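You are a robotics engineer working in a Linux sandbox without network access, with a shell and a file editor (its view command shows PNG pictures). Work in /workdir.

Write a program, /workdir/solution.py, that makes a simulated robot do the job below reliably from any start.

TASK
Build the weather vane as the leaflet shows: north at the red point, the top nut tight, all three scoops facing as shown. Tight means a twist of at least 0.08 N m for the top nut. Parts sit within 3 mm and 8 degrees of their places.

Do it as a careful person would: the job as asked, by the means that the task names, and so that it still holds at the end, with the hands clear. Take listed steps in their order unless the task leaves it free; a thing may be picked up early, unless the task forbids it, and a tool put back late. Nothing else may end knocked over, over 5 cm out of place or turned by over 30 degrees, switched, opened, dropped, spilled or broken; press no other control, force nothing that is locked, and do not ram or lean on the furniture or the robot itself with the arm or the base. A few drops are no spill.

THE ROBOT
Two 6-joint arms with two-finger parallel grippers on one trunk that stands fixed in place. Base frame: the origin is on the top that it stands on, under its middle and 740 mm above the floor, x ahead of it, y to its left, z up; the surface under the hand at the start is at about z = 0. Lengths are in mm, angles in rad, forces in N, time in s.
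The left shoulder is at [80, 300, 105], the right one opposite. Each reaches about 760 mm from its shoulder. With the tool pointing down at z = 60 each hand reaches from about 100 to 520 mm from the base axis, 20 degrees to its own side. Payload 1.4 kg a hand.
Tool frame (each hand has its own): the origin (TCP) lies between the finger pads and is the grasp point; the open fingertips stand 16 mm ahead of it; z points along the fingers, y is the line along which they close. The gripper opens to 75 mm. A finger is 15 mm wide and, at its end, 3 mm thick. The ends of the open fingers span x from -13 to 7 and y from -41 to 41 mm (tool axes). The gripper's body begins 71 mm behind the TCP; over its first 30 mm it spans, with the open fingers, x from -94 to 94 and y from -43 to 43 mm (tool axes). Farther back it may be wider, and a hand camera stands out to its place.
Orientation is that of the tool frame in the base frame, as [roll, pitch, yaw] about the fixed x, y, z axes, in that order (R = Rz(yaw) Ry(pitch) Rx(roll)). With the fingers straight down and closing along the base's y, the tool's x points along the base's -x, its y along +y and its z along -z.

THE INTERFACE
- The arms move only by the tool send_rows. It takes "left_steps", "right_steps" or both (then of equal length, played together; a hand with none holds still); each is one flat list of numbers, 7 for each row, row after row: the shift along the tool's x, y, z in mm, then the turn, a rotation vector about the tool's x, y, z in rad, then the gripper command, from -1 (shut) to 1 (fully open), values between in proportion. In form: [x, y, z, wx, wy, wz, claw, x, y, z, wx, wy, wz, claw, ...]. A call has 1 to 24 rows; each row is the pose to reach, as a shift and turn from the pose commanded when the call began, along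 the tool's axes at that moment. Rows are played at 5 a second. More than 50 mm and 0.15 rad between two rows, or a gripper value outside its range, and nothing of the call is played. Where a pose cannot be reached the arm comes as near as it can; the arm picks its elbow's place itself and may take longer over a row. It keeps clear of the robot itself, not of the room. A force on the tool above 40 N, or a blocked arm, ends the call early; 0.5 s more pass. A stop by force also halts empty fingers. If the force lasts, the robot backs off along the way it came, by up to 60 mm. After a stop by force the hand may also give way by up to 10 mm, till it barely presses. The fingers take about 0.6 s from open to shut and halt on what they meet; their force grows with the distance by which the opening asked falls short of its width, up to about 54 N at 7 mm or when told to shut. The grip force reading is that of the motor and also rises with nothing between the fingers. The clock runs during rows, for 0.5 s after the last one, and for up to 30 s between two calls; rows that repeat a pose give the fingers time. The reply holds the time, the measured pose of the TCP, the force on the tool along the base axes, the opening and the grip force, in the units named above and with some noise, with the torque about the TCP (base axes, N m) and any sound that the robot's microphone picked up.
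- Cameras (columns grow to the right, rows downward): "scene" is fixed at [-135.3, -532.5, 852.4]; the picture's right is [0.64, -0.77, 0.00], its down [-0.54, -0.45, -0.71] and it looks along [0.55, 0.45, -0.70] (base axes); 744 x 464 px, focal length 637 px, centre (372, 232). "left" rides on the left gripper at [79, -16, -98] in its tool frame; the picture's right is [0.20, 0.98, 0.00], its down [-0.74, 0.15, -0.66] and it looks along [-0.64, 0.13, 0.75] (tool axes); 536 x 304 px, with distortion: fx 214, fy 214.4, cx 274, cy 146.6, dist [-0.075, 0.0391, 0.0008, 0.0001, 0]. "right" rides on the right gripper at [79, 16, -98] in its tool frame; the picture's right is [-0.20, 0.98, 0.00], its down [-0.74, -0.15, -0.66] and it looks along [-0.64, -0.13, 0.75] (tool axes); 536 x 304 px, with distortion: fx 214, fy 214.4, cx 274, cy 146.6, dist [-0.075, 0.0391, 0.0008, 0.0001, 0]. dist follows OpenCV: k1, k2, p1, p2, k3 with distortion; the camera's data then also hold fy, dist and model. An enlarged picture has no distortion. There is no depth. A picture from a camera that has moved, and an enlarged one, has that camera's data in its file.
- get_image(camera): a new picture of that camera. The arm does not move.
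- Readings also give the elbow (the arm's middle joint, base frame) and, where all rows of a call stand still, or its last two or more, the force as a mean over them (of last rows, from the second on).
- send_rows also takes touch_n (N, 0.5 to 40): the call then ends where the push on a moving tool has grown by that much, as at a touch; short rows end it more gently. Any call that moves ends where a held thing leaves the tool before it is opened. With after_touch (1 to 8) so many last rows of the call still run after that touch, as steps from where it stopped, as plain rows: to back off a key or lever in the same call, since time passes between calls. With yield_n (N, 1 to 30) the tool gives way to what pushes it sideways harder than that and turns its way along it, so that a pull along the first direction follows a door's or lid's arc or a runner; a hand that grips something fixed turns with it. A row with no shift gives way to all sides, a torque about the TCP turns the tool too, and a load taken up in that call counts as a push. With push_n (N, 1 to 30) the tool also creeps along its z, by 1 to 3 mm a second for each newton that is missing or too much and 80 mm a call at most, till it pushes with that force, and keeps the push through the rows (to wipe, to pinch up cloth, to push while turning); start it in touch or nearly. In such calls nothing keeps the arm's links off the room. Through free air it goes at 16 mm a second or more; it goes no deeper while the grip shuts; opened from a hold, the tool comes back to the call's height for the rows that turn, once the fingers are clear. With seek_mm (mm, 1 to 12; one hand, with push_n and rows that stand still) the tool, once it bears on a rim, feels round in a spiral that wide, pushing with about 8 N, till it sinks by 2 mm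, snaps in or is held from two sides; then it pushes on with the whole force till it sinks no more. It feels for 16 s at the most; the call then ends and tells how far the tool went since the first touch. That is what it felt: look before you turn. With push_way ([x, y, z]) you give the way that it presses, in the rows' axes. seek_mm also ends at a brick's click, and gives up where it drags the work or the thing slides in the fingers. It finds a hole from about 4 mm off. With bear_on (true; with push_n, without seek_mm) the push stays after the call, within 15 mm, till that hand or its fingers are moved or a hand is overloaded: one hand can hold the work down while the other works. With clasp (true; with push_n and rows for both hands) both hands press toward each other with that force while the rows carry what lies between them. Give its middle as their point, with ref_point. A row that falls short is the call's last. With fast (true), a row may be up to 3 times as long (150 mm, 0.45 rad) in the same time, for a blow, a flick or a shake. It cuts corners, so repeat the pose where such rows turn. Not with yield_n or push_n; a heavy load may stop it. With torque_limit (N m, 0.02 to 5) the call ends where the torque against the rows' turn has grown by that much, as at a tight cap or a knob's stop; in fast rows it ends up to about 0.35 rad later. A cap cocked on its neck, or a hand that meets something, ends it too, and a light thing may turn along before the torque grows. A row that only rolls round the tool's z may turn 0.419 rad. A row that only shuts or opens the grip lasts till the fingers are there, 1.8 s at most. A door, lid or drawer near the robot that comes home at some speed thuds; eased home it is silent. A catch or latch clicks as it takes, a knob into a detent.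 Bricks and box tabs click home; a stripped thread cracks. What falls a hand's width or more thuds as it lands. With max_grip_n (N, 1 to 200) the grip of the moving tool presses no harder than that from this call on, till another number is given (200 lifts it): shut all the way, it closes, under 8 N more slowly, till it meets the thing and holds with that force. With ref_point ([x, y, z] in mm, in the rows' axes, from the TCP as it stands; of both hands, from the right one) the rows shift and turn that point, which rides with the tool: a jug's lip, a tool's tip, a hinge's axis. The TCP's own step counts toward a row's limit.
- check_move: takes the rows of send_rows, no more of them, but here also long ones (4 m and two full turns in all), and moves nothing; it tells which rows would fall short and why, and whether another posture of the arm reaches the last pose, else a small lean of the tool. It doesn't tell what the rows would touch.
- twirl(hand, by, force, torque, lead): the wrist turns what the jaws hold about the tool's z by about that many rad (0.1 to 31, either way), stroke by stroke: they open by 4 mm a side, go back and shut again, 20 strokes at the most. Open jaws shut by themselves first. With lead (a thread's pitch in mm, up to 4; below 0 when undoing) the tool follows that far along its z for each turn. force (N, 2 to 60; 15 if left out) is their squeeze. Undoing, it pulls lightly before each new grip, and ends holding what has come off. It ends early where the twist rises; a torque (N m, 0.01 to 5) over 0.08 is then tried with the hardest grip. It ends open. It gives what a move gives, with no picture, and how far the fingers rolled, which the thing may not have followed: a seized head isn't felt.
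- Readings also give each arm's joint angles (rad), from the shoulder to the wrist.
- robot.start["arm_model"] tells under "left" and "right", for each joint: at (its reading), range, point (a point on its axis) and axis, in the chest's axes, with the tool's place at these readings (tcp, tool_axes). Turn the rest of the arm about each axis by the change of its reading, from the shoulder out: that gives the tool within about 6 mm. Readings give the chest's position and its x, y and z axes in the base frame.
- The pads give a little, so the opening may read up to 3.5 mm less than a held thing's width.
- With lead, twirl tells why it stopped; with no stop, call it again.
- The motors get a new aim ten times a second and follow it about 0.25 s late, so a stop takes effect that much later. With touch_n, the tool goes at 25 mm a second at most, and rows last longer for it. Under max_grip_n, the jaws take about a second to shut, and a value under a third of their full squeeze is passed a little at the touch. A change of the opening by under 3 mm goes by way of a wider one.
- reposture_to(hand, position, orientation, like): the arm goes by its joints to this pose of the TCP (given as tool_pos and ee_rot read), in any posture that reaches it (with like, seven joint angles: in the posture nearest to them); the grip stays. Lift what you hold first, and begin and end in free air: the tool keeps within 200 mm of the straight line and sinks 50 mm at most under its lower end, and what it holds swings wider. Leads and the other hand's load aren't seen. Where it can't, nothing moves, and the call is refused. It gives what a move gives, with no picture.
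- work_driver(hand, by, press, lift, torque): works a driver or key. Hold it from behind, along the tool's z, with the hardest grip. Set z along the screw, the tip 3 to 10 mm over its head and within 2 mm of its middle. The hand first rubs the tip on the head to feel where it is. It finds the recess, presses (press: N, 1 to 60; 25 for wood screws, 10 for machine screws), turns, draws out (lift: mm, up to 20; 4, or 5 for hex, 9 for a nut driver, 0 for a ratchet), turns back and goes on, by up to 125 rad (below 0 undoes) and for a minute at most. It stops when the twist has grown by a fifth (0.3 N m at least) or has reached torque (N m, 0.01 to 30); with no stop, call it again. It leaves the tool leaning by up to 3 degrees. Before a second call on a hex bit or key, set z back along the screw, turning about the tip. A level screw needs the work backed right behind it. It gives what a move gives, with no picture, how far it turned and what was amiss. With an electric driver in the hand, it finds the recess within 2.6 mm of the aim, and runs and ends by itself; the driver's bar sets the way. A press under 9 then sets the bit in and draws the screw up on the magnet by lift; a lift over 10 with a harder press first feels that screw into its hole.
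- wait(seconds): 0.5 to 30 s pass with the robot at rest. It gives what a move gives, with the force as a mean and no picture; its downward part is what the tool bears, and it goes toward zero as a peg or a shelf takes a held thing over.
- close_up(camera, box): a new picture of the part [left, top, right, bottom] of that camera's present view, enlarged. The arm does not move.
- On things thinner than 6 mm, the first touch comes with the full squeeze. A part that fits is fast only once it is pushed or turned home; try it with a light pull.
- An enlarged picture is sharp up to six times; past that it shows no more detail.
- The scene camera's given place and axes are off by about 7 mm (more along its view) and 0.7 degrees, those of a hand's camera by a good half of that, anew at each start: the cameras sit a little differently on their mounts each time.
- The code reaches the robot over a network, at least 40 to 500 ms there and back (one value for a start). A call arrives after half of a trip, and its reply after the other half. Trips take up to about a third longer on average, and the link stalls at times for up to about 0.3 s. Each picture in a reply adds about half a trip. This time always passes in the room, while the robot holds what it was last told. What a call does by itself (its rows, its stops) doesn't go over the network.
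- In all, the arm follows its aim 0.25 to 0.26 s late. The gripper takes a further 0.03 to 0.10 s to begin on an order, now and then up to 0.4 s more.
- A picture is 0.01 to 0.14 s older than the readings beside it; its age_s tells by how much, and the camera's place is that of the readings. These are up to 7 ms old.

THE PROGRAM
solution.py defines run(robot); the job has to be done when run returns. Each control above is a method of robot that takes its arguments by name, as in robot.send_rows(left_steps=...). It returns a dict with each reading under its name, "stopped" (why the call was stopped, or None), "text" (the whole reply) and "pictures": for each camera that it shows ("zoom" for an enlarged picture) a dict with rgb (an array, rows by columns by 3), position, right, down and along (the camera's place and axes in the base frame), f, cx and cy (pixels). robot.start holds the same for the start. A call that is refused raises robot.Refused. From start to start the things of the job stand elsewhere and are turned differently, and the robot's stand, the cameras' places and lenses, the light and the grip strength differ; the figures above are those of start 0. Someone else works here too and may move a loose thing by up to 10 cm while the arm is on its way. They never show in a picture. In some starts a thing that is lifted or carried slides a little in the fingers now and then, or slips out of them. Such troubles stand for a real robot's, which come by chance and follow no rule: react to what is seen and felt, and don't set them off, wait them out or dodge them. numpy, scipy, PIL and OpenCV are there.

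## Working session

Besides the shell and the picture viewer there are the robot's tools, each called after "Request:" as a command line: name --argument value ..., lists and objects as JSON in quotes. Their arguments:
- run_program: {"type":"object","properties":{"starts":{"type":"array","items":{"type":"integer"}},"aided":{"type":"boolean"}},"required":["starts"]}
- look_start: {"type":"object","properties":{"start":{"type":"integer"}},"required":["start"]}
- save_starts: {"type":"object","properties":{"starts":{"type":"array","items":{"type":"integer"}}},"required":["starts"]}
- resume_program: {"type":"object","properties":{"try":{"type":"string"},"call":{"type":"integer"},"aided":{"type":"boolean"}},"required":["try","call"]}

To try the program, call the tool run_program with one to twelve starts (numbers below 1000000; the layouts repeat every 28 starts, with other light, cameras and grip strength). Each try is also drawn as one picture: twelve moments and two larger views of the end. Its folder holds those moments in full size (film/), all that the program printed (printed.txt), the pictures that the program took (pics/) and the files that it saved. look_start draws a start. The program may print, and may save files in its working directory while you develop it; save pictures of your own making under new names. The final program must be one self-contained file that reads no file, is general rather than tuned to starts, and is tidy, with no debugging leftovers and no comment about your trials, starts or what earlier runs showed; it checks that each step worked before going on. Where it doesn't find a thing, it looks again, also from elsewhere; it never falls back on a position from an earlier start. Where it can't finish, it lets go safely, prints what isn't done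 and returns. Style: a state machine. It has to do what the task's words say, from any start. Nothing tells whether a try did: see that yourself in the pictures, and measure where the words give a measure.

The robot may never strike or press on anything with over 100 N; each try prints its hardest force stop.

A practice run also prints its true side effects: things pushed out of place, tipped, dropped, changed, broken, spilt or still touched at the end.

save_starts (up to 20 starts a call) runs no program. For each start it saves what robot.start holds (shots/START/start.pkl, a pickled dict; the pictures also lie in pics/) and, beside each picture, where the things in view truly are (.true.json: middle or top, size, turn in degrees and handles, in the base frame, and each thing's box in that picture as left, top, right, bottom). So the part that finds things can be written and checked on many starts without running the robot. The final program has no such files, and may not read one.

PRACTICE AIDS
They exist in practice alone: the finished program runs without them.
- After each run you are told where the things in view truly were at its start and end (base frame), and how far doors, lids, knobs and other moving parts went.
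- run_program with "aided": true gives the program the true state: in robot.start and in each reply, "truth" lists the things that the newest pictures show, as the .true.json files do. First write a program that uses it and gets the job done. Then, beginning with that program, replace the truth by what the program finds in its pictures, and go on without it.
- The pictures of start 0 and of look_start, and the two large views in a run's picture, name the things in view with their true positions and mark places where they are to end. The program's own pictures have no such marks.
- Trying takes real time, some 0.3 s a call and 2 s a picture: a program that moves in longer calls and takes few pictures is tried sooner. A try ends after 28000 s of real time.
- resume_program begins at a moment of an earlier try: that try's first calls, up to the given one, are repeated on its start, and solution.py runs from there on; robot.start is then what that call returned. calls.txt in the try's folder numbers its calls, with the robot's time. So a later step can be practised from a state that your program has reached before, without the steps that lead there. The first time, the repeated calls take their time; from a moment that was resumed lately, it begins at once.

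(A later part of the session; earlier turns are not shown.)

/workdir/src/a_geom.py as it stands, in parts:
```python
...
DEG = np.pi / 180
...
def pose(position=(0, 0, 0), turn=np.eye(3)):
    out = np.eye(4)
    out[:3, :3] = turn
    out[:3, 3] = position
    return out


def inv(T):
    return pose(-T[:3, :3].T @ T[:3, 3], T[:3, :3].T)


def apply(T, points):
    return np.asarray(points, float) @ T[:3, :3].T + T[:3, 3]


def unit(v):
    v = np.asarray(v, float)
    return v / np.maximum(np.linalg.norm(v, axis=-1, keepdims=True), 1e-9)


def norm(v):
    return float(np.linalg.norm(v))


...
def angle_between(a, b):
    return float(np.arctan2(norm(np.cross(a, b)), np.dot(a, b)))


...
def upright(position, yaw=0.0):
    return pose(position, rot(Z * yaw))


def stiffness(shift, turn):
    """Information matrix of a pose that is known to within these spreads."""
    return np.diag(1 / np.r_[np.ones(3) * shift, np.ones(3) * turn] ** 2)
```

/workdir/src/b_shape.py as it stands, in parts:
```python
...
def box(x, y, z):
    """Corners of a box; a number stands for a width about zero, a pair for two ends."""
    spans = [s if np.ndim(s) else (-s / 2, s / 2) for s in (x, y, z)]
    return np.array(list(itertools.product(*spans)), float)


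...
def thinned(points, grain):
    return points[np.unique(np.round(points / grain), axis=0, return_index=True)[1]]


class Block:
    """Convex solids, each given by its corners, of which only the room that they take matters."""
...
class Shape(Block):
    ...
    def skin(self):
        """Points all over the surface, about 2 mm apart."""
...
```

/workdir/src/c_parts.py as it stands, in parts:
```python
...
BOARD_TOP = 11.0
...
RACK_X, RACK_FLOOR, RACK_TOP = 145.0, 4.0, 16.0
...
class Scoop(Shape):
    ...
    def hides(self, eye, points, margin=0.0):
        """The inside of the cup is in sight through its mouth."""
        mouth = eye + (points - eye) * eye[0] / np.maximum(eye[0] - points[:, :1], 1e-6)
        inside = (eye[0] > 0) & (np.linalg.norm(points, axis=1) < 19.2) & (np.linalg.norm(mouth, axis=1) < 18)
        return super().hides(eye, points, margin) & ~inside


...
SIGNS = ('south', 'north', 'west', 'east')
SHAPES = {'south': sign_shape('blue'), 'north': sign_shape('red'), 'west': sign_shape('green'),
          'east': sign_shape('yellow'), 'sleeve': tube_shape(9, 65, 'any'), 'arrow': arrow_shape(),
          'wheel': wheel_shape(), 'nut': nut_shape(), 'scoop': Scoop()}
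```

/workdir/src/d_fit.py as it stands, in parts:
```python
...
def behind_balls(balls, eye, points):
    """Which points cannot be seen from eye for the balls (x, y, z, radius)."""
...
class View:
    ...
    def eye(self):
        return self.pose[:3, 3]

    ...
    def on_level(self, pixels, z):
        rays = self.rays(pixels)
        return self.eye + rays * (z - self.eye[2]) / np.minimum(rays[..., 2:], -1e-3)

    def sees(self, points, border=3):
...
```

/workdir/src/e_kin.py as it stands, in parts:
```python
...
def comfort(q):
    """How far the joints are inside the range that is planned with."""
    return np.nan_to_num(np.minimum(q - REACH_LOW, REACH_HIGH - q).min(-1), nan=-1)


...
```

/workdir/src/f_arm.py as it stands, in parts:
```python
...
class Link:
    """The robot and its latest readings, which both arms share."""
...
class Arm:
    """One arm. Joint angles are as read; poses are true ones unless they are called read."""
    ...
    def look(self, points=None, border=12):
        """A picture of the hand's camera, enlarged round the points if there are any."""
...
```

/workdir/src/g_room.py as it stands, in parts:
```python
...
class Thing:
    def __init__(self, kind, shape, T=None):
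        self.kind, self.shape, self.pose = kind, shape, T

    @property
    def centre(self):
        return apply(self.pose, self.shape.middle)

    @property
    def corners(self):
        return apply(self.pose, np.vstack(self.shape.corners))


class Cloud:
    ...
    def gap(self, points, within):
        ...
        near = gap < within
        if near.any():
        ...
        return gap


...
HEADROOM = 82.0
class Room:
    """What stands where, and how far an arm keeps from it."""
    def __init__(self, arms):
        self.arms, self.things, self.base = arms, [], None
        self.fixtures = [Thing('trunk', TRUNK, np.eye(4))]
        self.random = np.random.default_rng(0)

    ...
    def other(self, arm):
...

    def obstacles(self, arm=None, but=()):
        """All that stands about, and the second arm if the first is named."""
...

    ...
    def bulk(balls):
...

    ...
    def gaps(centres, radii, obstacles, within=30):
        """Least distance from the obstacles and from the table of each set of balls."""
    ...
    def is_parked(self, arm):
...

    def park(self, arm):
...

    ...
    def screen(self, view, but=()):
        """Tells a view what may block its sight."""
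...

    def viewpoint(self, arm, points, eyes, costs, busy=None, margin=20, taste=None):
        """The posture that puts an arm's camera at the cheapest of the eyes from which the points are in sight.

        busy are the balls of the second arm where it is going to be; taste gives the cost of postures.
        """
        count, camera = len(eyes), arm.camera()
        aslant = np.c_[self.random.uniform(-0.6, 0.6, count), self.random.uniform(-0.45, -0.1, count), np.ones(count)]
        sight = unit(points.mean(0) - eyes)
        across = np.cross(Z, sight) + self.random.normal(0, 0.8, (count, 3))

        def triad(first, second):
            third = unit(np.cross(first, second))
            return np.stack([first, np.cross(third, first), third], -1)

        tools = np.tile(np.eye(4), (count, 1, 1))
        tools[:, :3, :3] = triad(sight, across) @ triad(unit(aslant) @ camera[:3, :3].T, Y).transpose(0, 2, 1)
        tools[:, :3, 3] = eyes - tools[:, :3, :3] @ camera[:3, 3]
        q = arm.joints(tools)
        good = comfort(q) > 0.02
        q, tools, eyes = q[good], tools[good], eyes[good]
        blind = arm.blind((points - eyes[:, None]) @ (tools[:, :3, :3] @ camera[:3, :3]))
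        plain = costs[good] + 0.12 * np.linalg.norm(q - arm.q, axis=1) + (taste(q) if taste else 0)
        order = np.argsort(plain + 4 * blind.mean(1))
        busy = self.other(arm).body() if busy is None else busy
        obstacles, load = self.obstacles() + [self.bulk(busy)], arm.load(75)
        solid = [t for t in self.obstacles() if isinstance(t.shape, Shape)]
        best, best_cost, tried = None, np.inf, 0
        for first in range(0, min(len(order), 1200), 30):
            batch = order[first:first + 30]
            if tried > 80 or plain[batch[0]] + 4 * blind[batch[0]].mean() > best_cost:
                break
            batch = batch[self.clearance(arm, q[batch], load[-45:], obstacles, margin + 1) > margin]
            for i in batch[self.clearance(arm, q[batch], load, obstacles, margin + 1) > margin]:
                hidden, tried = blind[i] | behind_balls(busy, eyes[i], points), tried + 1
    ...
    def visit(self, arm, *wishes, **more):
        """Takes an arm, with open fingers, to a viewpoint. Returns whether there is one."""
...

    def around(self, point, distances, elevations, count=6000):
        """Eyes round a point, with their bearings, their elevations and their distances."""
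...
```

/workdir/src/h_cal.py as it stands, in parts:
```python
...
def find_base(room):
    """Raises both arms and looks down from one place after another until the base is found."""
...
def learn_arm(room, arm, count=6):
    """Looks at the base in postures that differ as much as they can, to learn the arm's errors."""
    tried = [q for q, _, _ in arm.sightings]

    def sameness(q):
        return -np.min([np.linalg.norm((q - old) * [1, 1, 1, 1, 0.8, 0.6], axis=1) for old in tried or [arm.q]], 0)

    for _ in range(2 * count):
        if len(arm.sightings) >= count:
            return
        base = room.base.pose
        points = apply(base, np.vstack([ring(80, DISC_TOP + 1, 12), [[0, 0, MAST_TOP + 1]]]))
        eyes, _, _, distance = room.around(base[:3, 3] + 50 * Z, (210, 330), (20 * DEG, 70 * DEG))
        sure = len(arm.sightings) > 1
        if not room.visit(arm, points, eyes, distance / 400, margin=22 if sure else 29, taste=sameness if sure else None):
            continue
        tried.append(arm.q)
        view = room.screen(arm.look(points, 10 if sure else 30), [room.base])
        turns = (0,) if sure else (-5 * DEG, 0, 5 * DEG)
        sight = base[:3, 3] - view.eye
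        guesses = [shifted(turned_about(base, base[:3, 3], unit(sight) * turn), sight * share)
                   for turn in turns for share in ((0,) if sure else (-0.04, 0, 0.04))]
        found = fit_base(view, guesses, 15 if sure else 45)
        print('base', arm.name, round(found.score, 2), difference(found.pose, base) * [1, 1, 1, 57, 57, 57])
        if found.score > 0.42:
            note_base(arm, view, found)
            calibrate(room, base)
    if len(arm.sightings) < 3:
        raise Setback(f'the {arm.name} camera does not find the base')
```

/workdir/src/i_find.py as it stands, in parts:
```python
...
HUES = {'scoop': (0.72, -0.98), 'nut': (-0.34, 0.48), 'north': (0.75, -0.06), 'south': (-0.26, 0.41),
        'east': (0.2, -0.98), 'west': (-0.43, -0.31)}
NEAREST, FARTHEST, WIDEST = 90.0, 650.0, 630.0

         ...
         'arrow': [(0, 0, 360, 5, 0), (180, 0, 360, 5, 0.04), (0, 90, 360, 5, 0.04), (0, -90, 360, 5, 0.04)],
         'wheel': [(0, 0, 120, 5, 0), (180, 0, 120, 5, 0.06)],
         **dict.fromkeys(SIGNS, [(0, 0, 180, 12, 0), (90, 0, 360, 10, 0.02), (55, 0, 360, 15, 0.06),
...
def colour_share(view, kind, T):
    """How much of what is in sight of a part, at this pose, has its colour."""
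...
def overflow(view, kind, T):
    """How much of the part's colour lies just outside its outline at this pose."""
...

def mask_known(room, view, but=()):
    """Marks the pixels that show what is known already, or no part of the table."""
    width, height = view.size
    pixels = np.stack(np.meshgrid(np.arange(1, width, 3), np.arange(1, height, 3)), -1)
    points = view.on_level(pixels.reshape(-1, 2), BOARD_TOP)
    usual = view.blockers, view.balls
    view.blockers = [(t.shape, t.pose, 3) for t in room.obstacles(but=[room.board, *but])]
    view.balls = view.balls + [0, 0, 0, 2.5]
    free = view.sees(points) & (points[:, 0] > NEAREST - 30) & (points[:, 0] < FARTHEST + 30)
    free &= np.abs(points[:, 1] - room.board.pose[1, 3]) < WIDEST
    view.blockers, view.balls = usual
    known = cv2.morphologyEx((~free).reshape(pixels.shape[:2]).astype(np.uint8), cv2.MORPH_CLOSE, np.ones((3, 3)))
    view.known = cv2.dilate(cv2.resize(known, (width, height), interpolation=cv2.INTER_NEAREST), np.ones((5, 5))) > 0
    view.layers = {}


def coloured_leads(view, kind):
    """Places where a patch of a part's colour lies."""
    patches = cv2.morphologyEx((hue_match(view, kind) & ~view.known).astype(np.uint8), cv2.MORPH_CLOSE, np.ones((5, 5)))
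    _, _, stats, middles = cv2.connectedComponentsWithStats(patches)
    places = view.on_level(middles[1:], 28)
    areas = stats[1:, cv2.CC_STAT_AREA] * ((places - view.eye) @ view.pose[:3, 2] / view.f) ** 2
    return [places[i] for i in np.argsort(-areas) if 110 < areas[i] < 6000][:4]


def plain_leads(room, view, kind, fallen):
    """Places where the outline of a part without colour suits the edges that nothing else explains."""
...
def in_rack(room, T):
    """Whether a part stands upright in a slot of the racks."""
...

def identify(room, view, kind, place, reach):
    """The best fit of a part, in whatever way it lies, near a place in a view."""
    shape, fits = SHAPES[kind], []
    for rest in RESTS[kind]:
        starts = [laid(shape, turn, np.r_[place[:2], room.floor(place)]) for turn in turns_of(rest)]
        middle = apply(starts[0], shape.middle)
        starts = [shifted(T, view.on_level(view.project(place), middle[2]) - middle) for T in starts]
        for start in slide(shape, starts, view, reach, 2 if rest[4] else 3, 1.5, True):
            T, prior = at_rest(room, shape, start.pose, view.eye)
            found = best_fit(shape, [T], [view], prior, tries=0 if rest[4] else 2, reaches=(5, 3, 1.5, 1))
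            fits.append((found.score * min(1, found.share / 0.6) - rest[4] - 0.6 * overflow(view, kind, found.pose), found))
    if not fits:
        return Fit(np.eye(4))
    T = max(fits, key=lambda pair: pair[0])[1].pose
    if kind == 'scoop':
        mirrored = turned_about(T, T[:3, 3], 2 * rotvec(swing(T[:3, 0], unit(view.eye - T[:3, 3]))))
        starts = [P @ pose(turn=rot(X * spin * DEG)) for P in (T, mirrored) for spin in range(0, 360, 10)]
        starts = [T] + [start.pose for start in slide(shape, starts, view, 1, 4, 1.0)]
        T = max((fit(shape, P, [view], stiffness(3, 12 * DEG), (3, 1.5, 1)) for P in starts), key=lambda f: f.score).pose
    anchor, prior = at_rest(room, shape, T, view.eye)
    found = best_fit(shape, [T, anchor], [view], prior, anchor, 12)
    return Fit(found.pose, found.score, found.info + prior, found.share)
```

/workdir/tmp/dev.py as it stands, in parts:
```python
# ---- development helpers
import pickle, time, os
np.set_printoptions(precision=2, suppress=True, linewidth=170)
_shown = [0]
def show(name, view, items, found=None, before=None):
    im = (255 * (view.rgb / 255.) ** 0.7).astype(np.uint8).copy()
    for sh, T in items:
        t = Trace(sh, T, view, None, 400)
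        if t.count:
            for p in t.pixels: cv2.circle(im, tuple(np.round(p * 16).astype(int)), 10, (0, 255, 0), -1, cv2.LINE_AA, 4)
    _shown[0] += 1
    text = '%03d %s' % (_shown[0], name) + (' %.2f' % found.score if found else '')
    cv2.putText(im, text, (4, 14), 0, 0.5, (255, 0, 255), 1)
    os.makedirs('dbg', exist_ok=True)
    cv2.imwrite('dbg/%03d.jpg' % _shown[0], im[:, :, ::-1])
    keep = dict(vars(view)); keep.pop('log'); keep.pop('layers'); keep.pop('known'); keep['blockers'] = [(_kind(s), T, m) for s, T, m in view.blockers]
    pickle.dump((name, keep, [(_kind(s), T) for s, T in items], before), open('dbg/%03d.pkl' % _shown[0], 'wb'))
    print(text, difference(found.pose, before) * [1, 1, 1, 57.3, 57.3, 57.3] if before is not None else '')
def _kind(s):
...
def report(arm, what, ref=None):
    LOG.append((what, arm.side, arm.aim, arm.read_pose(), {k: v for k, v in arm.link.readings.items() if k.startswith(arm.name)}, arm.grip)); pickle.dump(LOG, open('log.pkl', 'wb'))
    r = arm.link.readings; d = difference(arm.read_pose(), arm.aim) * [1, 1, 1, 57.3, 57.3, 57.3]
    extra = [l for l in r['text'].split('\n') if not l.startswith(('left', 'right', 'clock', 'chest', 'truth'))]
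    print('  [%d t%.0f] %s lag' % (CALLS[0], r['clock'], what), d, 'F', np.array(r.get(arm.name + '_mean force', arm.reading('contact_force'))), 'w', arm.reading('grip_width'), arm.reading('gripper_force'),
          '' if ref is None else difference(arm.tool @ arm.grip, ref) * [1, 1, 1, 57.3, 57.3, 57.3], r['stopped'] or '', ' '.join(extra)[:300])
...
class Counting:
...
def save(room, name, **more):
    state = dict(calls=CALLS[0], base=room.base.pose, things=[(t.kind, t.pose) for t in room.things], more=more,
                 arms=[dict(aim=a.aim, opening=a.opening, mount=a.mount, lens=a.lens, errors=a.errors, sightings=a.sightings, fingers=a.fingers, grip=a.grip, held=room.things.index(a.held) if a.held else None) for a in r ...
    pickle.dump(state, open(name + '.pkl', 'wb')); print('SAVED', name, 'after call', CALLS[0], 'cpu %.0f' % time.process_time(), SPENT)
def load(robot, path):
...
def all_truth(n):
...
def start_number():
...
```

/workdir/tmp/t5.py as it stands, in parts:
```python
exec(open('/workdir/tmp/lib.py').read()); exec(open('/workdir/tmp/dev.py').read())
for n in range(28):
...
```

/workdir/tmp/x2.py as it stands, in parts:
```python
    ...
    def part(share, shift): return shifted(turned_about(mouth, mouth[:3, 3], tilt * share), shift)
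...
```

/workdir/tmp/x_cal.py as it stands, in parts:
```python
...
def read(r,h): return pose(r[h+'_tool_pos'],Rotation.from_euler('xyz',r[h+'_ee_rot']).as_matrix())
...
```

View /workdir/tmp/a.png

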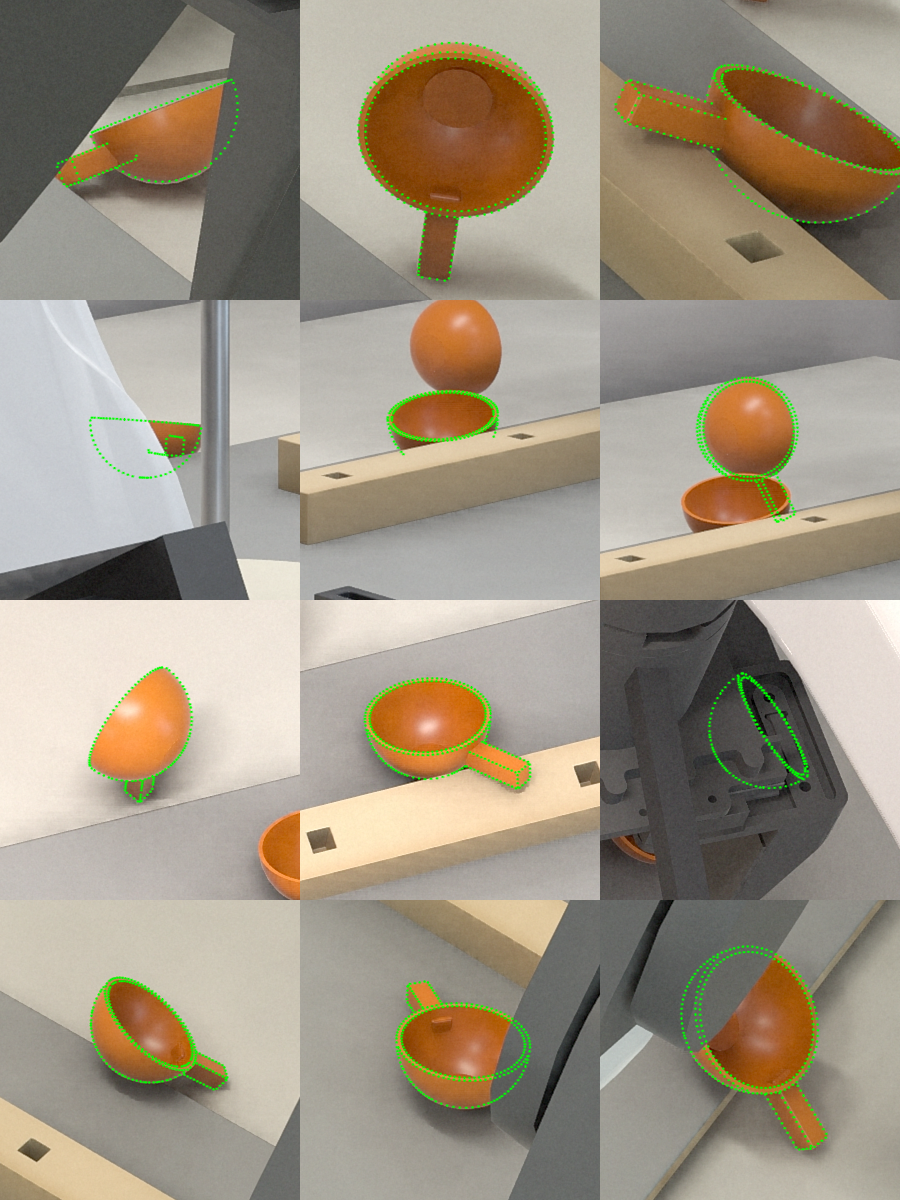

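```bash
cd /workdir; python3 - <<'EOF'
p='/workdir/src/i_find.py'; s=open(p).read()
a=s.index("def mask_known"); b=s.index("def coloured_leads")
s=s[:a]+'''def mask_known(room, view, things, rest=False):
    """Marks the pixels that show these things; with rest, also those that show the arms or lie beyond the table."""
    width, height = view.size
    pixels = np.stack(np.meshgrid(np.arange(1, width, 3), np.arange(1, height, 3)), -1)
    points = view.on_level(pixels.reshape(-1, 2), BOARD_TOP)
    known = np.zeros(len(points), bool)
    if rest:
        known |= (points[:, 0] < NEAREST - 40) | (points[:, 0] > FARTHEST + 40)
        known |= np.abs(points[:, 1] - room.board.pose[1, 3]) > WIDEST + 30
        known |= behind_balls(view.balls + [0, 0, 0, 2.5], view.eye, points)
    for thing in things:
        back = inv(thing.pose)
        known |= thing.shape.hides(apply(back, view.eye), apply(back, points), 3)
    known = cv2.morphologyEx(known.reshape(pixels.shape[:2]).astype(np.uint8), cv2.MORPH_CLOSE, np.ones((3, 3)))
    view.known |= cv2.dilate(cv2.resize(known, (width, height), interpolation=cv2.INTER_NEAREST), np.ones((5, 5))) > 0
    view.layers = {}


'''+s[b:]
s=s.replace("NEAREST, FARTHEST, WIDEST = 90.0, 650.0, 630.0","NEAREST, FARTHEST, WIDEST = 110.0, 630.0, 600.0")
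s=s.replace("""            fits.append((found.score * min(1, found.share / 0.6) - rest[4] - 0.6 * overflow(view, kind, found.pose), found))
""","""            doubt = rest[4] + 0.6 * overflow(view, kind, found.pose) + overlap(room, shape, found.pose)
            fits.append((found.score * min(1, found.share / 0.6) - doubt, found))
""")
s=s.replace('''def identify(room''','''def overlap(room, shape, T):
    """How much of a part, at this pose, would be inside the racks, the base or another part."""
    points = apply(T, shape.skin[::9])
    points = points[points[:, 2] > BOARD_TOP + RACK_TOP] if in_rack(room, T) else points
    solids = [t for t in room.obstacles() if isinstance(t.shape, Shape) and t.shape is not SHAPES['scoop']]
    return float(np.mean(np.min([Block.gap(t.shape, apply(inv(t.pose), points), 0) for t in solids], 0) < -2))


def identify(room''')
s=s.replace("'wheel': [(0, 0, 120, 5, 0), (180, 0, 120, 5, 0.06)]","'wheel': [(0, 0, 120, 5, 0), (180, 0, 120, 5, 0.15)]")
s+='''

def follow_lead(room, arm, thing, place, reach):
    """Enlarges the picture round a place, and takes the thing to be there if that bears it out."""
    size = 2 * norm(thing.shape.half[:2]) + 1.5 * reach
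    thing.pose = None
    view = room.screen(arm.look(place + box(size, size, 1.6 * thing.shape.half[2]), 0))
    mask_known(room, view, [t for t in room.obstacles() if t in room.things])
    found = identify(room, view, thing.kind, place, reach)
    show('lead ' + thing.kind, view, [(thing.shape, found.pose)], found, upright(place))
    if (found.score > 0.4 and found.share > 0.4 and colour_share(view, thing.kind, found.pose) > 0.6
            and overflow(view, thing.kind, found.pose) < 0.3 and overlap(room, thing.shape, found.pose) < 0.15):
        thing.note(found)
    return thing.pose is not None


def search_picture(room, arm, fallen):
    """Takes a picture and follows up all that may be a missing part in it."""
    view = room.screen(arm.look())
    show('survey', view, [])
    mask_known(room, view, room.obstacles(but=[room.board, room.racks]), True)
    for kind in (*HUES, 'arrow', 'wheel', 'sleeve'):
        if kind == 'arrow':
            mask_known(room, view, [room.racks])
        for thing in [t for t in room.things if t.kind == kind and t.pose is None]:
            leads = coloured_leads(view, kind) if kind in HUES else plain_leads(room, view, kind, fallen)
            if not any(follow_lead(room, arm, thing, place, 28) for place in leads):
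                break
            mask_known(room, view, [thing])
    return view


def survey(room, wanted, fallen, near=None):
    """Looks over the whole table, beginning near a place, until the wanted things are found."""
    ys = room.board.pose[1, 3] + np.linspace(30 - WIDEST, WIDEST - 30, 24)
    unseen = np.array([(x, y, 25) for x in np.linspace(NEAREST + 20, FARTHEST - 30, 10) for y in ys])
    unseen = unseen[room.gaps(unseen[:, None], np.zeros(1), room.obstacles(but=[room.board, room.racks])) > 12]
    for _ in range(12):
        if not len(unseen) or all(thing.pose is not None for thing in wanted):
            return
        close = np.linalg.norm(unseen[:, None] - unseen, axis=2) < 190
        best = close.sum(1).argmax() if near is None else np.linalg.norm(unseen - near, axis=1).argmin()
        patch, middle, near = unseen[close[best]], unseen[best], None
        arm = room.arms[int(middle[1] + room.random.uniform(-60, 60) < 0)]
        if not room.is_parked(room.other(arm)):
            room.park(room.other(arm))
        eyes, _, elevation, distance = room.around(patch.mean(0), (260, 400), (45 * DEG, 85 * DEG))
        costs = np.abs(distance - 340) / 300 + np.abs(elevation - 65 * DEG) + room.random.uniform(0, 0.3, len(eyes))
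        done = np.linalg.norm(unseen - middle, axis=1) < 60
        if room.visit(arm, patch, eyes, costs, margin=22):
            view = search_picture(room, arm, fallen)
            rays = unseen - view.eye
            done |= view.sees(unseen, 25) & (np.linalg.norm(rays, axis=1) < 520) & (unit(rays)[:, 2] < -0.6)
        unseen = unseen[~done]


def inspect(room, thing):
    """Looks at a loose part from close by; if it is not there, it counts as missing."""
    centre, size = thing.centre, norm(thing.shape.half)
    points = thinned(thing.corners, 12) + 3 * Z
    for arm in sorted(room.arms, key=lambda a: norm(centre[:2] - [60, 300 * a.side])):
        eyes, _, elevation, distance = room.around(centre, (150 + size / 2, 300), (30 * DEG, 80 * DEG))
        flat = np.abs(unit(eyes - centre) @ thing.pose[:3, 0]) < 0.4
        costs = distance / 200 + np.abs(elevation - 55 * DEG) + flat * (thing.kind in (*SIGNS, 'scoop'))
        thing.pose, before = None, thing.pose
        room.fixtures.append(Thing('stand-in', Block(apply(before, np.vstack(thing.shape.corners))), np.eye(4)))
        try:
            there = room.visit(arm, points, eyes, costs, margin=18)
        finally:
            room.fixtures.pop()
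            thing.pose = before
        if there:
            return follow_lead(room, arm, thing, centre, 16)
    return True
'''
open(p,'w').write(s)

p='/workdir/src/g_room.py'; s=open(p).read()
s=s.replace('''        self.kind, self.shape, self.pose = kind, shape, T

''','''        self.kind, self.shape, self.pose = kind, shape, T
        self.info, self.fitted, self.last = stiffness(3, 3 * DEG), False, None

    def note(self, found):
        """Takes over a fit, allowing for the error in the camera's pose."""
        self.pose = found.pose
        self.info = np.linalg.inv(np.linalg.inv(found.info + stiffness(8, 0.3)) + np.linalg.inv(stiffness(1.8, 1.2 * DEG)))
        self.last = self.centre

''',1)
s=s.replace('''        good = comfort(q) > 0.02
''','''        load = arm.load(75)
        good = comfort(q) > 0.02
        if any(thing.pose is None for thing in self.things):
            good &= (tools[:, 2, :3] @ load[::4, :3].T - load[::4, 3]).min(1) + tools[:, 2, 3] > HEADROOM + 10
''')
s=s.replace("obstacles, load = self.obstacles() + [self.bulk(busy)], arm.load(75)","obstacles = self.obstacles() + [self.bulk(busy)]")
s=s.replace("self.arms, self.things, self.base = arms, [], None","self.arms, self.things, self.base = arms, [Thing(kind, SHAPES[kind]) for kind in ORDER], None")
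open(p,'w').write(s)
p='/workdir/src/c_parts.py'; s=open(p).read()
s=s.replace("SHAPES = {","ORDER = (*SIGNS, 'sleeve', 'arrow', 'wheel', 'nut', 'scoop', 'scoop', 'scoop')\nSHAPES = {"); open(p,'w').write(s)

# inspect: the thing itself must not hide its own points
p='/workdir/src/i_find.py'; s=open(p).read()
a=s.index("        thing.pose, before = None, thing.pose"); b=s.index("            return follow_lead(room, arm, thing, centre, 16)")
s=s[:a]+"        if room.visit(arm, points, eyes, costs, margin=18, subject=[thing]):\n"+s[b:]
open(p,'w').write(s)
p='/workdir/src/g_room.py'; s=open(p).read()
s=s.replace("busy=None, margin=20, taste=None):","busy=None, margin=20, taste=None, subject=()):")
s=s.replace("solid = [t for t in self.obstacles() if isinstance(t.shape, Shape)]","solid = [t for t in self.obstacles(but=subject) if isinstance(t.shape, Shape)]")
s=s.replace("busy are the balls of the second arm where it is going to be; taste gives the cost of postures.","busy are the balls of the second arm where it is going to be; taste gives the cost of postures;\n        the things of the subject do not count as hiding the points.")
open(p,'w').write(s)
EOF
cat > tmp/x8.py <<'EOF'

def run(robot):
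    robot = Counting(robot); link = Link(robot); room = Room([Arm(link, 'left'), Arm(link, 'right')])
    find_base(room)
    for arm in room.arms:
        learn_arm(room, arm); room.park(arm)
    save(room, 'cal')
    survey(room, room.things, False)
    if any(t.pose is None for t in room.things): survey(room, room.things, True)
    save(room, 'surveyed')
    tr = all_truth(start_number()); b = [t for t in tr if 'base' in t['name']][0]['centre']; W = room.base.pose @ inv(upright((b[0], b[1], 11)))
    def err(t):
        if t.pose is None: return 'MISSING'
        c = [x for x in tr if t.kind in x['name']]
        if not c: return '?'
        x = min(c, key=lambda x: norm(apply(W, x['centre']) - t.centre))
        return '%.0f/%.0f' % (norm(apply(W, x['centre']) - t.centre), abs(angle_between(t.pose[:3, 2], Z) / DEG - x['tilt']))
    first = [err(t) for t in room.things]
    for t in room.things:
        if t.pose is not None: inspect(room, t)
    save(room, 'inspected')
    print('RESULT', ' '.join(f'{t.kind}:{a}>{err(t)}' for t, a in zip(room.things, first)), link.readings['clock'])
EOF
python3 - <<'EOF'
p='/workdir/tmp/dev.py'; s=open(p).read()
# quiet printing: details go to a log file
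s=s.replace("import pickle, time, os\n","import pickle, time, os\ndef note(*a):\n    with open('log.txt', 'a') as f: print(*a, file=f)\n")
s=s.replace("    print(text, difference","    note(text, difference").replace("    print('  [%d t%.0f]","    note('  [%d t%.0f]").replace("; print('SAVED'","; note('SAVED'")
open(p,'w').write(s)
p='/workdir/src/h_cal.py'; s=open(p).read(); s=s.replace("print('base', arm.name","note('base', arm.name"); open(p,'w').write(s)
EOF
./xb.sh 1500 src/*.py tmp/dev.py tmp/x8.py; cd tmp/m_start0; rm -f log.txt; time timeout 500 python3 ../mt.py 2>&1 | tail -5
```

```text
RESULT south:MISSING>MISSING north:MISSING>MISSING west:MISSING>MISSING east:MISSING>MISSING sleeve:MISSING>MISSING arrow:MISSING>MISSING wheel:MISSING>MISSING nut:MISSING>MISSING scoop:MISSING>MISSING scoop:MISSING>MISSING scoop:MISSING>MISSING 159.7
49 676 217 159.7
real	3m58.656s
user	4m1.049s
sys	0m0.893s
```

Request:
run_program --starts '[56,57,64,68,70,78,81,82]' --aided true

```text
start 56: the program ran to its end; ended at 235 s after 111 calls; force stops 0; side effects: none; picture: runs/018_start56/film.png
truly, at the start (base frame, mm): north sign middle [465.0, 250.0, 38.0], turned -90.0 degrees; east sign middle [465.0, 390.0, 38.0], turned -90.0 degrees; south sign middle [465.0, 180.0, 38.0], turned -90.0 degrees; west sign middle [465.0, 320.0, 38.0], turned -90.0 degrees; mast sleeve middle [369.0, 196.0, 44.0], turned -12.0 degrees; wind arrow middle [186.0, 103.0, 34.0], turned 103.0 degrees; three-armed wheel middle [553.0, -355.0, 18.0], turned 7.0 degrees; wind scoop middle [317.0, -227.0, 19.0], turned 78.0 degrees; wind scoop middle [361.0, -262.0, 19.0], turned 117.0 degrees; wind scoop middle [402.0, -390.0, 19.0], turned 91.0 degrees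; top nut middle [210.0, -149.0, 22.0], turned -34.0 degrees; tennis ball middle [357.0, 515.0, 33.0], turned 96.0 degrees; weather vane leaflet middle [661.0, 218.0, 133.0], turned -88.0 degrees; grey play board middle [360.0, 0.0, 16.0], turned -90.0 degrees; compass base middle [320.0, 0.0, 90.0], turned -90.0 degrees
truly, at the end (base frame, mm): north sign middle [465.0, 250.0, 38.0], turned -90.0 degrees; east sign middle [465.0, 390.0, 38.0], turned -90.0 degrees; south sign middle [465.0, 180.0, 38.0], turned -90.0 degrees; west sign middle [465.0, 320.0, 38.0], turned -90.0 degrees; mast sleeve middle [369.0, 196.0, 44.0], turned -12.0 degrees; wind arrow middle [186.0, 103.0, 34.0], turned 103.0 degrees; three-armed wheel middle [553.0, -355.0, 18.0], turned 7.0 degrees; wind scoop middle [317.0, -227.0, 19.0], turned 78.0 degrees; wind scoop middle [361.0, -262.0, 19.0], turned 117.0 degrees; wind scoop middle [402.0, -390.0, 19.0], turned 91.0 degrees; compass base middle [320.0, 0.0, 90.0], turned -90.0 degrees; grey play board middle [360.0, 0.0, 16.0], turned -90.0 degrees; tennis ball middle [357.0, 515.0, 33.0], turned 96.0 degrees
RESULT south:4/2>2/1 north:5/0>3/0 west:4/2>2/1 east:4/2>4/0 sleeve:2/0>2/0 arrow:4/0>3/0 wheel:3/1>2/0 nut:2/1>2/1 scoop:3/1>MISSING scoop:3/1>2/1 scoop:2/1>2/0 234.8

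start 57: the program ran to its end; ended at 188 s after 100 calls; force stops 0; side effects: none; picture: runs/018_start57/film.png
truly, at the start (base frame, mm): north sign middle [465.0, 200.0, 38.0], turned -90.0 degrees; east sign middle [465.0, 340.0, 38.0], turned -90.0 degrees; south sign middle [465.0, 130.0, 38.0], turned -90.0 degrees; west sign middle [465.0, 270.0, 38.0], turned -90.0 degrees; mast sleeve middle [384.0, -163.0, 44.0], turned 46.0 degrees; wind arrow middle [521.0, 237.0, 34.0], turned -104.0 degrees; three-armed wheel middle [299.0, -310.0, 21.0], turned -91.0 degrees; wind scoop middle [564.0, -245.0, 29.0], turned 151.0 degrees; wind scoop middle [493.0, -339.0, 24.0], turned 140.0 degrees; wind scoop middle [538.0, -469.0, 29.0], turned -118.0 degrees; top nut middle [433.0, -135.0, 22.0], turned 153.0 degrees; tennis ball middle [365.0, 475.0, 33.0], turned 88.0 degrees; grey play board middle [360.0, -50.0, 16.0], turned -90.0 degrees; compass base middle [320.0, -50.0, 90.0], turned -90.0 degrees; weather vane leaflet middle [660.0, 150.0, 133.0], turned -90.0 degrees
truly, at the end (base frame, mm): north sign middle [465.0, 200.0, 38.0], turned -90.0 degrees; east sign middle [465.0, 340.0, 38.0], turned -90.0 degrees; south sign middle [465.0, 130.0, 38.0], turned -90.0 degrees; west sign middle [465.0, 270.0, 38.0], turned -90.0 degrees; mast sleeve middle [384.0, -163.0, 44.0], turned 46.0 degrees; wind arrow middle [521.0, 237.0, 34.0], turned -104.0 degrees; three-armed wheel middle [299.0, -310.0, 21.0], turned -91.0 degrees; wind scoop middle [564.0, -245.0, 29.0], turned 151.0 degrees; wind scoop middle [493.0, -339.0, 24.0], turned 140.0 degrees; wind scoop middle [538.0, -469.0, 29.0], turned -118.0 degrees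; top nut middle [433.0, -135.0, 22.0], turned 153.0 degrees; weather vane leaflet middle [660.0, 150.0, 133.0], turned -90.0 degrees; grey play board middle [360.0, -50.0, 16.0], turned -90.0 degrees; tennis ball middle [365.0, 475.0, 33.0], turned 88.0 degrees; compass base middle [320.0, -50.0, 90.0], turned -90.0 degrees
RESULT south:2/2>1/1 north:2/1>1/2 west:3/2>1/2 east:4/2>3/1 sleeve:9/0>1/0 arrow:3/1>3/1 wheel:29/1>26/0 nut:2/1>0/0 scoop:2/0>MISSING scoop:7/35>4/0 scoop:1/0>1/0 187.5

start 64: the program ran to its end; ended at 161 s after 78 calls; force stops 0; side effects: none; picture: runs/018_start64/film.png
truly, at the start (base frame, mm): north sign middle [465.0, 200.0, 38.0], turned -90.0 degrees; east sign middle [465.0, 340.0, 38.0], turned -90.0 degrees; south sign middle [465.0, 130.0, 38.0], turned -90.0 degrees; west sign middle [465.0, 270.0, 38.0], turned -90.0 degrees; mast sleeve middle [141.0, -111.0, 9.0], turned 91.0 degrees; wind arrow middle [291.0, 65.0, 34.0], turned 9.0 degrees; three-armed wheel middle [287.0, -423.0, 21.0], turned -162.0 degrees; wind scoop middle [341.0, -255.0, 19.0], turned 150.0 degrees; wind scoop middle [491.0, -305.0, 25.0], turned 110.0 degrees; wind scoop middle [520.0, -488.0, 19.0], turned -48.0 degrees; top nut middle [212.0, -232.0, 22.0], turned -43.0 degrees; tennis ball middle [354.0, 463.0, 33.0], turned 95.0 degrees; weather vane leaflet middle [662.0, 101.0, 133.0], turned -88.0 degrees; grey play board middle [360.0, -50.0, 16.0], turned -90.0 degrees; compass base middle [320.0, -50.0, 90.0], turned -90.0 degrees
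truly, at the end (base frame, mm): north sign middle [465.0, 200.0, 38.0], turned -90.0 degrees; east sign middle [465.0, 340.0, 38.0], turned -90.0 degrees; south sign middle [465.0, 130.0, 38.0], turned -90.0 degrees; west sign middle [465.0, 270.0, 38.0], turned -90.0 degrees; mast sleeve middle [141.0, -111.0, 9.0], turned 91.0 degrees; wind arrow middle [291.0, 65.0, 34.0], turned 9.0 degrees; three-armed wheel middle [287.0, -423.0, 21.0], turned -162.0 degrees; wind scoop middle [341.0, -255.0, 19.0], turned 150.0 degrees; wind scoop middle [491.0, -305.0, 25.0], turned 110.0 degrees; wind scoop middle [520.0, -488.0, 19.0], turned -48.0 degrees; top nut middle [212.0, -232.0, 22.0], turned -43.0 degrees; compass base middle [320.0, -50.0, 90.0], turned -90.0 degrees; grey play board middle [360.0, -50.0, 16.0], turned -90.0 degrees; weather vane leaflet middle [662.0, 101.0, 133.0], turned -88.0 degrees; tennis ball middle [354.0, 463.0, 33.0], turned 95.0 degrees
RESULT south:4/2>1/0 north:2/1>2/0 west:4/1>5/3 east:3/0>2/0 sleeve:191/0>MISSING arrow:2/1>2/0 wheel:25/1>26/0 nut:1/1>2/1 scoop:16/29>1/1 scoop:1/0>19/33 scoop:2/0>2/0 160.7

start 68: the program ran to its end; ended at 243 s after 123 calls; force stops 0; side effects: none; picture: runs/018_start68/film.png
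truly, at the start (base frame, mm): north sign middle [465.0, 250.0, 38.0], turned -90.0 degrees; east sign middle [465.0, 390.0, 38.0], turned -90.0 degrees; south sign middle [465.0, 180.0, 38.0], turned -90.0 degrees; west sign middle [465.0, 320.0, 38.0], turned -90.0 degrees; mast sleeve middle [515.0, 266.0, 44.0], turned 13.0 degrees; wind arrow middle [329.0, 371.0, 34.0], turned -179.0 degrees; three-armed wheel middle [299.0, -335.0, 21.0], turned 46.0 degrees; wind scoop middle [565.0, -68.0, 9.0], turned 76.0 degrees; wind scoop middle [556.0, -260.0, 29.0], turned 140.0 degrees; wind scoop middle [488.0, -340.0, 25.0], turned 75.0 degrees; top nut middle [332.0, -172.0, 22.0], turned -14.0 degrees; tennis ball middle [366.0, 521.0, 33.0], turned 94.0 degrees; weather vane leaflet middle [651.0, 190.0, 133.0], turned -91.0 degrees; grey play board middle [360.0, 0.0, 16.0], turned -90.0 degrees; compass base middle [320.0, 0.0, 90.0], turned -90.0 degrees
truly, at the end (base frame, mm): north sign middle [465.0, 250.0, 38.0], turned -90.0 degrees; east sign middle [465.0, 390.0, 38.0], turned -90.0 degrees; south sign middle [465.0, 180.0, 38.0], turned -90.0 degrees; west sign middle [465.0, 320.0, 38.0], turned -90.0 degrees; mast sleeve middle [515.0, 266.0, 44.0], turned 13.0 degrees; wind arrow middle [329.0, 371.0, 34.0], turned -179.0 degrees; three-armed wheel middle [299.0, -335.0, 21.0], turned 46.0 degrees; wind scoop middle [565.0, -68.0, 9.0], turned 76.0 degrees; wind scoop middle [556.0, -260.0, 29.0], turned 140.0 degrees; wind scoop middle [488.0, -340.0, 25.0], turned 75.0 degrees; top nut middle [332.0, -172.0, 22.0], turned -14.0 degrees; tennis ball middle [366.0, 521.0, 33.0], turned 94.0 degrees; weather vane leaflet middle [651.0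, 190.0, 133.0], turned -91.0 degrees; compass base middle [320.0, 0.0, 90.0], turned -90.0 degrees; grey play board middle [360.0, 0.0, 16.0], turned -90.0 degrees
RESULT south:4/2>4/1 north:3/2>2/2 west:4/3>3/1 east:6/3>3/2 sleeve:665/90>MISSING arrow:3/1>2/1 wheel:4/1>2/0 nut:6/3>2/0 scoop:3/1>2/1 scoop:17/42>16/37 scoop:2/2>MISSING 242.7

start 70: the program ran to its end; ended at 152 s after 77 calls; force stops 0; side effects: none; picture: runs/018_start70/film.png
truly, at the start (base frame, mm): north sign middle [415.0, 250.0, 38.0], turned -90.0 degrees; east sign middle [415.0, 390.0, 38.0], turned -90.0 degrees; south sign middle [415.0, 180.0, 38.0], turned -90.0 degrees; west sign middle [415.0, 320.0, 38.0], turned -90.0 degrees; mast sleeve middle [171.0, 231.0, 44.0], turned 12.0 degrees; wind arrow middle [257.0, 187.0, 34.0], turned -5.0 degrees; three-armed wheel middle [362.0, -458.0, 21.0], turned -122.0 degrees; wind scoop middle [326.0, -257.0, 19.0], turned 146.0 degrees; wind scoop middle [488.0, -320.0, 17.0], turned -142.0 degrees; wind scoop middle [494.0, -414.0, 11.0], turned 118.0 degrees; weather vane leaflet middle [612.0, 206.0, 133.0], turned -88.0 degrees; tennis ball middle [312.0, 514.0, 33.0], turned 94.0 degrees; grey play board middle [310.0, 0.0, 16.0], turned -90.0 degrees; compass base middle [270.0, 0.0, 90.0], turned -90.0 degrees
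truly, at the end (base frame, mm): north sign middle [415.0, 250.0, 38.0], turned -90.0 degrees; east sign middle [415.0, 390.0, 38.0], turned -90.0 degrees; south sign middle [415.0, 180.0, 38.0], turned -90.0 degrees; west sign middle [415.0, 320.0, 38.0], turned -90.0 degrees; mast sleeve middle [171.0, 231.0, 44.0], turned 12.0 degrees; wind arrow middle [257.0, 187.0, 34.0], turned -5.0 degrees; three-armed wheel middle [362.0, -458.0, 21.0], turned -122.0 degrees; wind scoop middle [326.0, -257.0, 19.0], turned 146.0 degrees; wind scoop middle [488.0, -320.0, 17.0], turned -142.0 degrees; wind scoop middle [494.0, -414.0, 11.0], turned 118.0 degrees; compass base middle [270.0, 0.0, 90.0], turned -90.0 degrees; grey play board middle [310.0, 0.0, 16.0], turned -90.0 degrees; tennis ball middle [312.0, 514.0, 33.0], turned 94.0 degrees; weather vane leaflet middle [612.0, 206.0, 133.0], turned -88.0 degrees
RESULT south:4/2>3/2 north:3/3>3/2 west:14/87>3/0 east:4/2>3/2 sleeve:3/0>2/1 arrow:2/2>2/0 wheel:27/1>25/1 nut:?>? scoop:2/0>MISSING scoop:4/0>16/9 scoop:5/0>MISSING 151.9

start 78: the program ran to its end; ended at 155 s after 80 calls; force stops 0; side effects: none; picture: runs/018_start78/film.png
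truly, at the start (base frame, mm): north sign middle [465.0, 300.0, 38.0], turned -90.0 degrees; east sign middle [465.0, 440.0, 38.0], turned -90.0 degrees; south sign middle [465.0, 230.0, 38.0], turned -90.0 degrees; west sign middle [465.0, 370.0, 38.0], turned -90.0 degrees; mast sleeve middle [412.0, 192.0, 44.0], turned -178.0 degrees; wind arrow middle [252.0, 304.0, 34.0], turned 136.0 degrees; three-armed wheel middle [266.0, -298.0, 21.0], turned 139.0 degrees; wind scoop middle [490.0, -175.0, 24.0], turned 37.0 degrees; wind scoop middle [545.0, -284.0, 11.0], turned 59.0 degrees; wind scoop middle [453.0, -359.0, 19.0], turned 20.0 degrees; top nut middle [400.0, -127.0, 22.0], turned -59.0 degrees; weather vane leaflet middle [665.0, 226.0, 133.0], turned -89.0 degrees; grey play board middle [360.0, 50.0, 16.0], turned -90.0 degrees; compass base middle [320.0, 50.0, 90.0], turned -90.0 degrees; tennis ball middle [350.0, 563.0, 33.0], turned 83.0 degrees
truly, at the end (base frame, mm): north sign middle [465.0, 300.0, 38.0], turned -90.0 degrees; east sign middle [465.0, 440.0, 38.0], turned -90.0 degrees; south sign middle [465.0, 230.0, 38.0], turned -90.0 degrees; west sign middle [465.0, 370.0, 38.0], turned -90.0 degrees; mast sleeve middle [412.0, 192.0, 44.0], turned -178.0 degrees; wind arrow middle [252.0, 304.0, 34.0], turned 136.0 degrees; three-armed wheel middle [266.0, -298.0, 21.0], turned 139.0 degrees; wind scoop middle [490.0, -175.0, 24.0], turned 37.0 degrees; wind scoop middle [545.0, -284.0, 11.0], turned 59.0 degrees; wind scoop middle [453.0, -359.0, 19.0], turned 20.0 degrees; top nut middle [400.0, -127.0, 22.0], turned -59.0 degrees; compass base middle [320.0, 50.0, 90.0], turned -90.0 degrees; grey play board middle [360.0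, 50.0, 16.0], turned -90.0 degrees; tennis ball middle [350.0, 563.0, 33.0], turned 83.0 degrees; weather vane leaflet middle [665.0, 226.0, 133.0], turned -89.0 degrees
RESULT south:4/2>2/1 north:4/1>2/0 west:7/1>3/1 east:4/0>2/0 sleeve:5/0>3/0 arrow:7/1>1/0 wheel:26/0>26/1 nut:2/1>2/2 scoop:9/4>1/0 scoop:4/0>15/35 scoop:3/0>1/0 155.2

start 81: the program ran to its end; ended at 198 s after 86 calls; force stops 0; side effects: none; picture: runs/018_start81/film.png
truly, at the start (base frame, mm): north sign middle [465.0, 350.0, 38.0], turned -90.0 degrees; east sign middle [465.0, 490.0, 38.0], turned -90.0 degrees; south sign middle [465.0, 280.0, 38.0], turned -90.0 degrees; west sign middle [465.0, 420.0, 38.0], turned -90.0 degrees; mast sleeve middle [393.0, 551.0, 44.0], turned 82.0 degrees; wind arrow middle [165.0, 109.0, 23.0], turned 52.0 degrees; three-armed wheel middle [284.0, -251.0, 21.0], turned -164.0 degrees; wind scoop middle [343.0, -58.0, 19.0], turned -46.0 degrees; wind scoop middle [430.0, -120.0, 19.0], turned -168.0 degrees; wind scoop middle [437.0, -321.0, 19.0], turned -104.0 degrees; top nut middle [235.0, -26.0, 22.0], turned 144.0 degrees; tennis ball middle [360.0, 624.0, 33.0], turned 87.0 degrees; grey play board middle [360.0, 100.0, 16.0], turned -90.0 degrees; compass base middle [320.0, 100.0, 90.0], turned -90.0 degrees
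truly, at the end (base frame, mm): north sign middle [465.0, 350.0, 38.0], turned -90.0 degrees; east sign middle [465.0, 490.0, 38.0], turned -90.0 degrees; south sign middle [465.0, 280.0, 38.0], turned -90.0 degrees; west sign middle [465.0, 420.0, 38.0], turned -90.0 degrees; mast sleeve middle [393.0, 551.0, 44.0], turned 82.0 degrees; wind arrow middle [165.0, 109.0, 23.0], turned 52.0 degrees; three-armed wheel middle [284.0, -251.0, 21.0], turned -164.0 degrees; wind scoop middle [343.0, -58.0, 19.0], turned -46.0 degrees; wind scoop middle [430.0, -120.0, 19.0], turned -168.0 degrees; wind scoop middle [437.0, -321.0, 19.0], turned -104.0 degrees; top nut middle [235.0, -26.0, 22.0], turned 144.0 degrees; compass base middle [320.0, 100.0, 90.0], turned -90.0 degrees; grey play board middle [360.0, 100.0, 16.0], turned -90.0 degrees
RESULT south:2/3>3/1 north:2/2>3/1 west:5/1>3/0 east:4/0>4/2 sleeve:691/84>MISSING arrow:3/0>2/0 wheel:28/0>26/1 nut:2/1>1/1 scoop:3/0>1/0 scoop:19/29>2/0 scoop:3/1>1/0 197.1

start 82: the program ran to its end; ended at 148 s after 78 calls; force stops 0; side effects: none; picture: runs/018_start82/film.png
truly, at the start (base frame, mm): north sign middle [465.0, 250.0, 38.0], turned -90.0 degrees; east sign middle [465.0, 390.0, 38.0], turned -90.0 degrees; south sign middle [465.0, 180.0, 38.0], turned -90.0 degrees; west sign middle [465.0, 320.0, 38.0], turned -90.0 degrees; mast sleeve middle [257.0, 233.0, 44.0], turned 28.0 degrees; wind arrow middle [415.0, 372.0, 34.0], turned -100.0 degrees; three-armed wheel middle [335.0, -305.0, 21.0], turned -90.0 degrees; wind scoop middle [518.0, -226.0, 19.0], turned 101.0 degrees; wind scoop middle [462.0, -280.0, 44.0], turned -90.0 degrees; wind scoop middle [437.0,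 -411.0, 19.0], turned 6.0 degrees; top nut middle [322.0, -204.0, 22.0], turned -77.0 degrees; tennis ball middle [348.0, 525.0, 33.0], turned 90.0 degrees; weather vane leaflet middle [663.0, 170.0, 133.0], turned -90.0 degrees; grey play board middle [360.0, 0.0, 16.0], turned -90.0 degrees; compass base middle [320.0, 0.0, 90.0], turned -90.0 degrees
truly, at the end (base frame, mm): north sign middle [465.0, 250.0, 38.0], turned -90.0 degrees; east sign middle [465.0, 390.0, 38.0], turned -90.0 degrees; south sign middle [465.0, 180.0, 38.0], turned -90.0 degrees; west sign middle [465.0, 320.0, 38.0], turned -90.0 degrees; mast sleeve middle [257.0, 233.0, 44.0], turned 28.0 degrees; wind arrow middle [415.0, 372.0, 34.0], turned -100.0 degrees; three-armed wheel middle [335.0, -305.0, 21.0], turned -90.0 degrees; wind scoop middle [518.0, -226.0, 19.0], turned 101.0 degrees; wind scoop middle [462.0, -280.0, 44.0], turned -90.0 degrees; wind scoop middle [437.0, -411.0, 19.0], turned 6.0 degrees; top nut middle [322.0, -204.0, 22.0], turned -77.0 degrees; tennis ball middle [348.0, 525.0, 33.0], turned 90.0 degrees; weather vane leaflet middle [663.0, 170.0, 133.0], turned -90.0 degrees; grey play board middle [360.0, 0.0, 16.0], turned -90.0 degrees; compass base middle [320.0, 0.0, 90.0], turned -90.0 degrees
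RESULT south:3/1>3/0 north:6/4>4/0 west:3/2>3/1 east:4/2>3/2 sleeve:503/90>MISSING arrow:3/1>3/0 wheel:32/1>25/0 nut:5/90>2/1 scoop:6/1>14/19 scoop:11/8>4/1 scoop:9/36>3/22 148.4
```

```bash
cd /workdir; grep SAVED runs/018_start*/log.txt | cut -c1-150 | grep insp; python3 - <<'EOF'
import re,cv2,numpy as np,glob
ims=[]
for n in (56,57,64,68,70,78,81,82):
    L=open(f'runs/018_start{n}/log.txt').read().split('SAVED surveyed')[1]
    for m in re.finditer(r'(\d+) lead scoop',L):
        im=cv2.resize(cv2.imread(f'runs/018_start{n}/dbg/{m.group(1)}.jpg'),None,fx=.6,fy=.6,interpolation=cv2.INTER_AREA); cv2.putText(im,str(n),(4,175),0,.5,(255,0,255),1); ims.append(im)
while len(ims)%5: ims.append(ims[0]*0)
cv2.imwrite('tmp/a.png',np.vstack([np.hstack(ims[i:i+5]) for i in range(0,len(ims),5)]))
EOF
```

```text
runs/018_start56/log.txt:SAVED inspected after call 111 cpu 45 {'send_rows': [53, 225.18000000000004], 'close_up': [43, 90.48999999999997], 'get_image
runs/018_start57/log.txt:SAVED inspected after call 100 cpu 45 {'send_rows': [46, 193.10999999999999], 'close_up': [42, 89.67], 'get_image': [12, 23.6
runs/018_start64/log.txt:SAVED inspected after call 78 cpu 39 {'send_rows': [35, 160.73999999999998], 'close_up': [37, 77.65999999999997], 'get_image'
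runs/018_start68/log.txt:SAVED inspected after call 123 cpu 41 {'send_rows': [61, 263.7300000000001], 'close_up': [40, 73.61999999999996], 'get_image'
runs/018_start70/log.txt:SAVED inspected after call 77 cpu 37 {'send_rows': [35, 160.82000000000002], 'close_up': [38, 77.04], 'get_image': [4, 8.35]}
runs/018_start78/log.txt:SAVED inspected after call 80 cpu 33 {'send_rows': [36, 172.07000000000002], 'close_up': [39, 79.17], 'get_image': [5, 9.98]}
runs/018_start81/log.txt:SAVED inspected after call 86 cpu 47 {'send_rows': [38, 175.72000000000003], 'close_up': [41, 99.70000000000002], 'get_image'
runs/018_start82/log.txt:SAVED inspected after call 78 cpu 32 {'send_rows': [37, 171.16], 'close_up': [36, 70.39999999999999], 'get_image': [5, 10.08]
```

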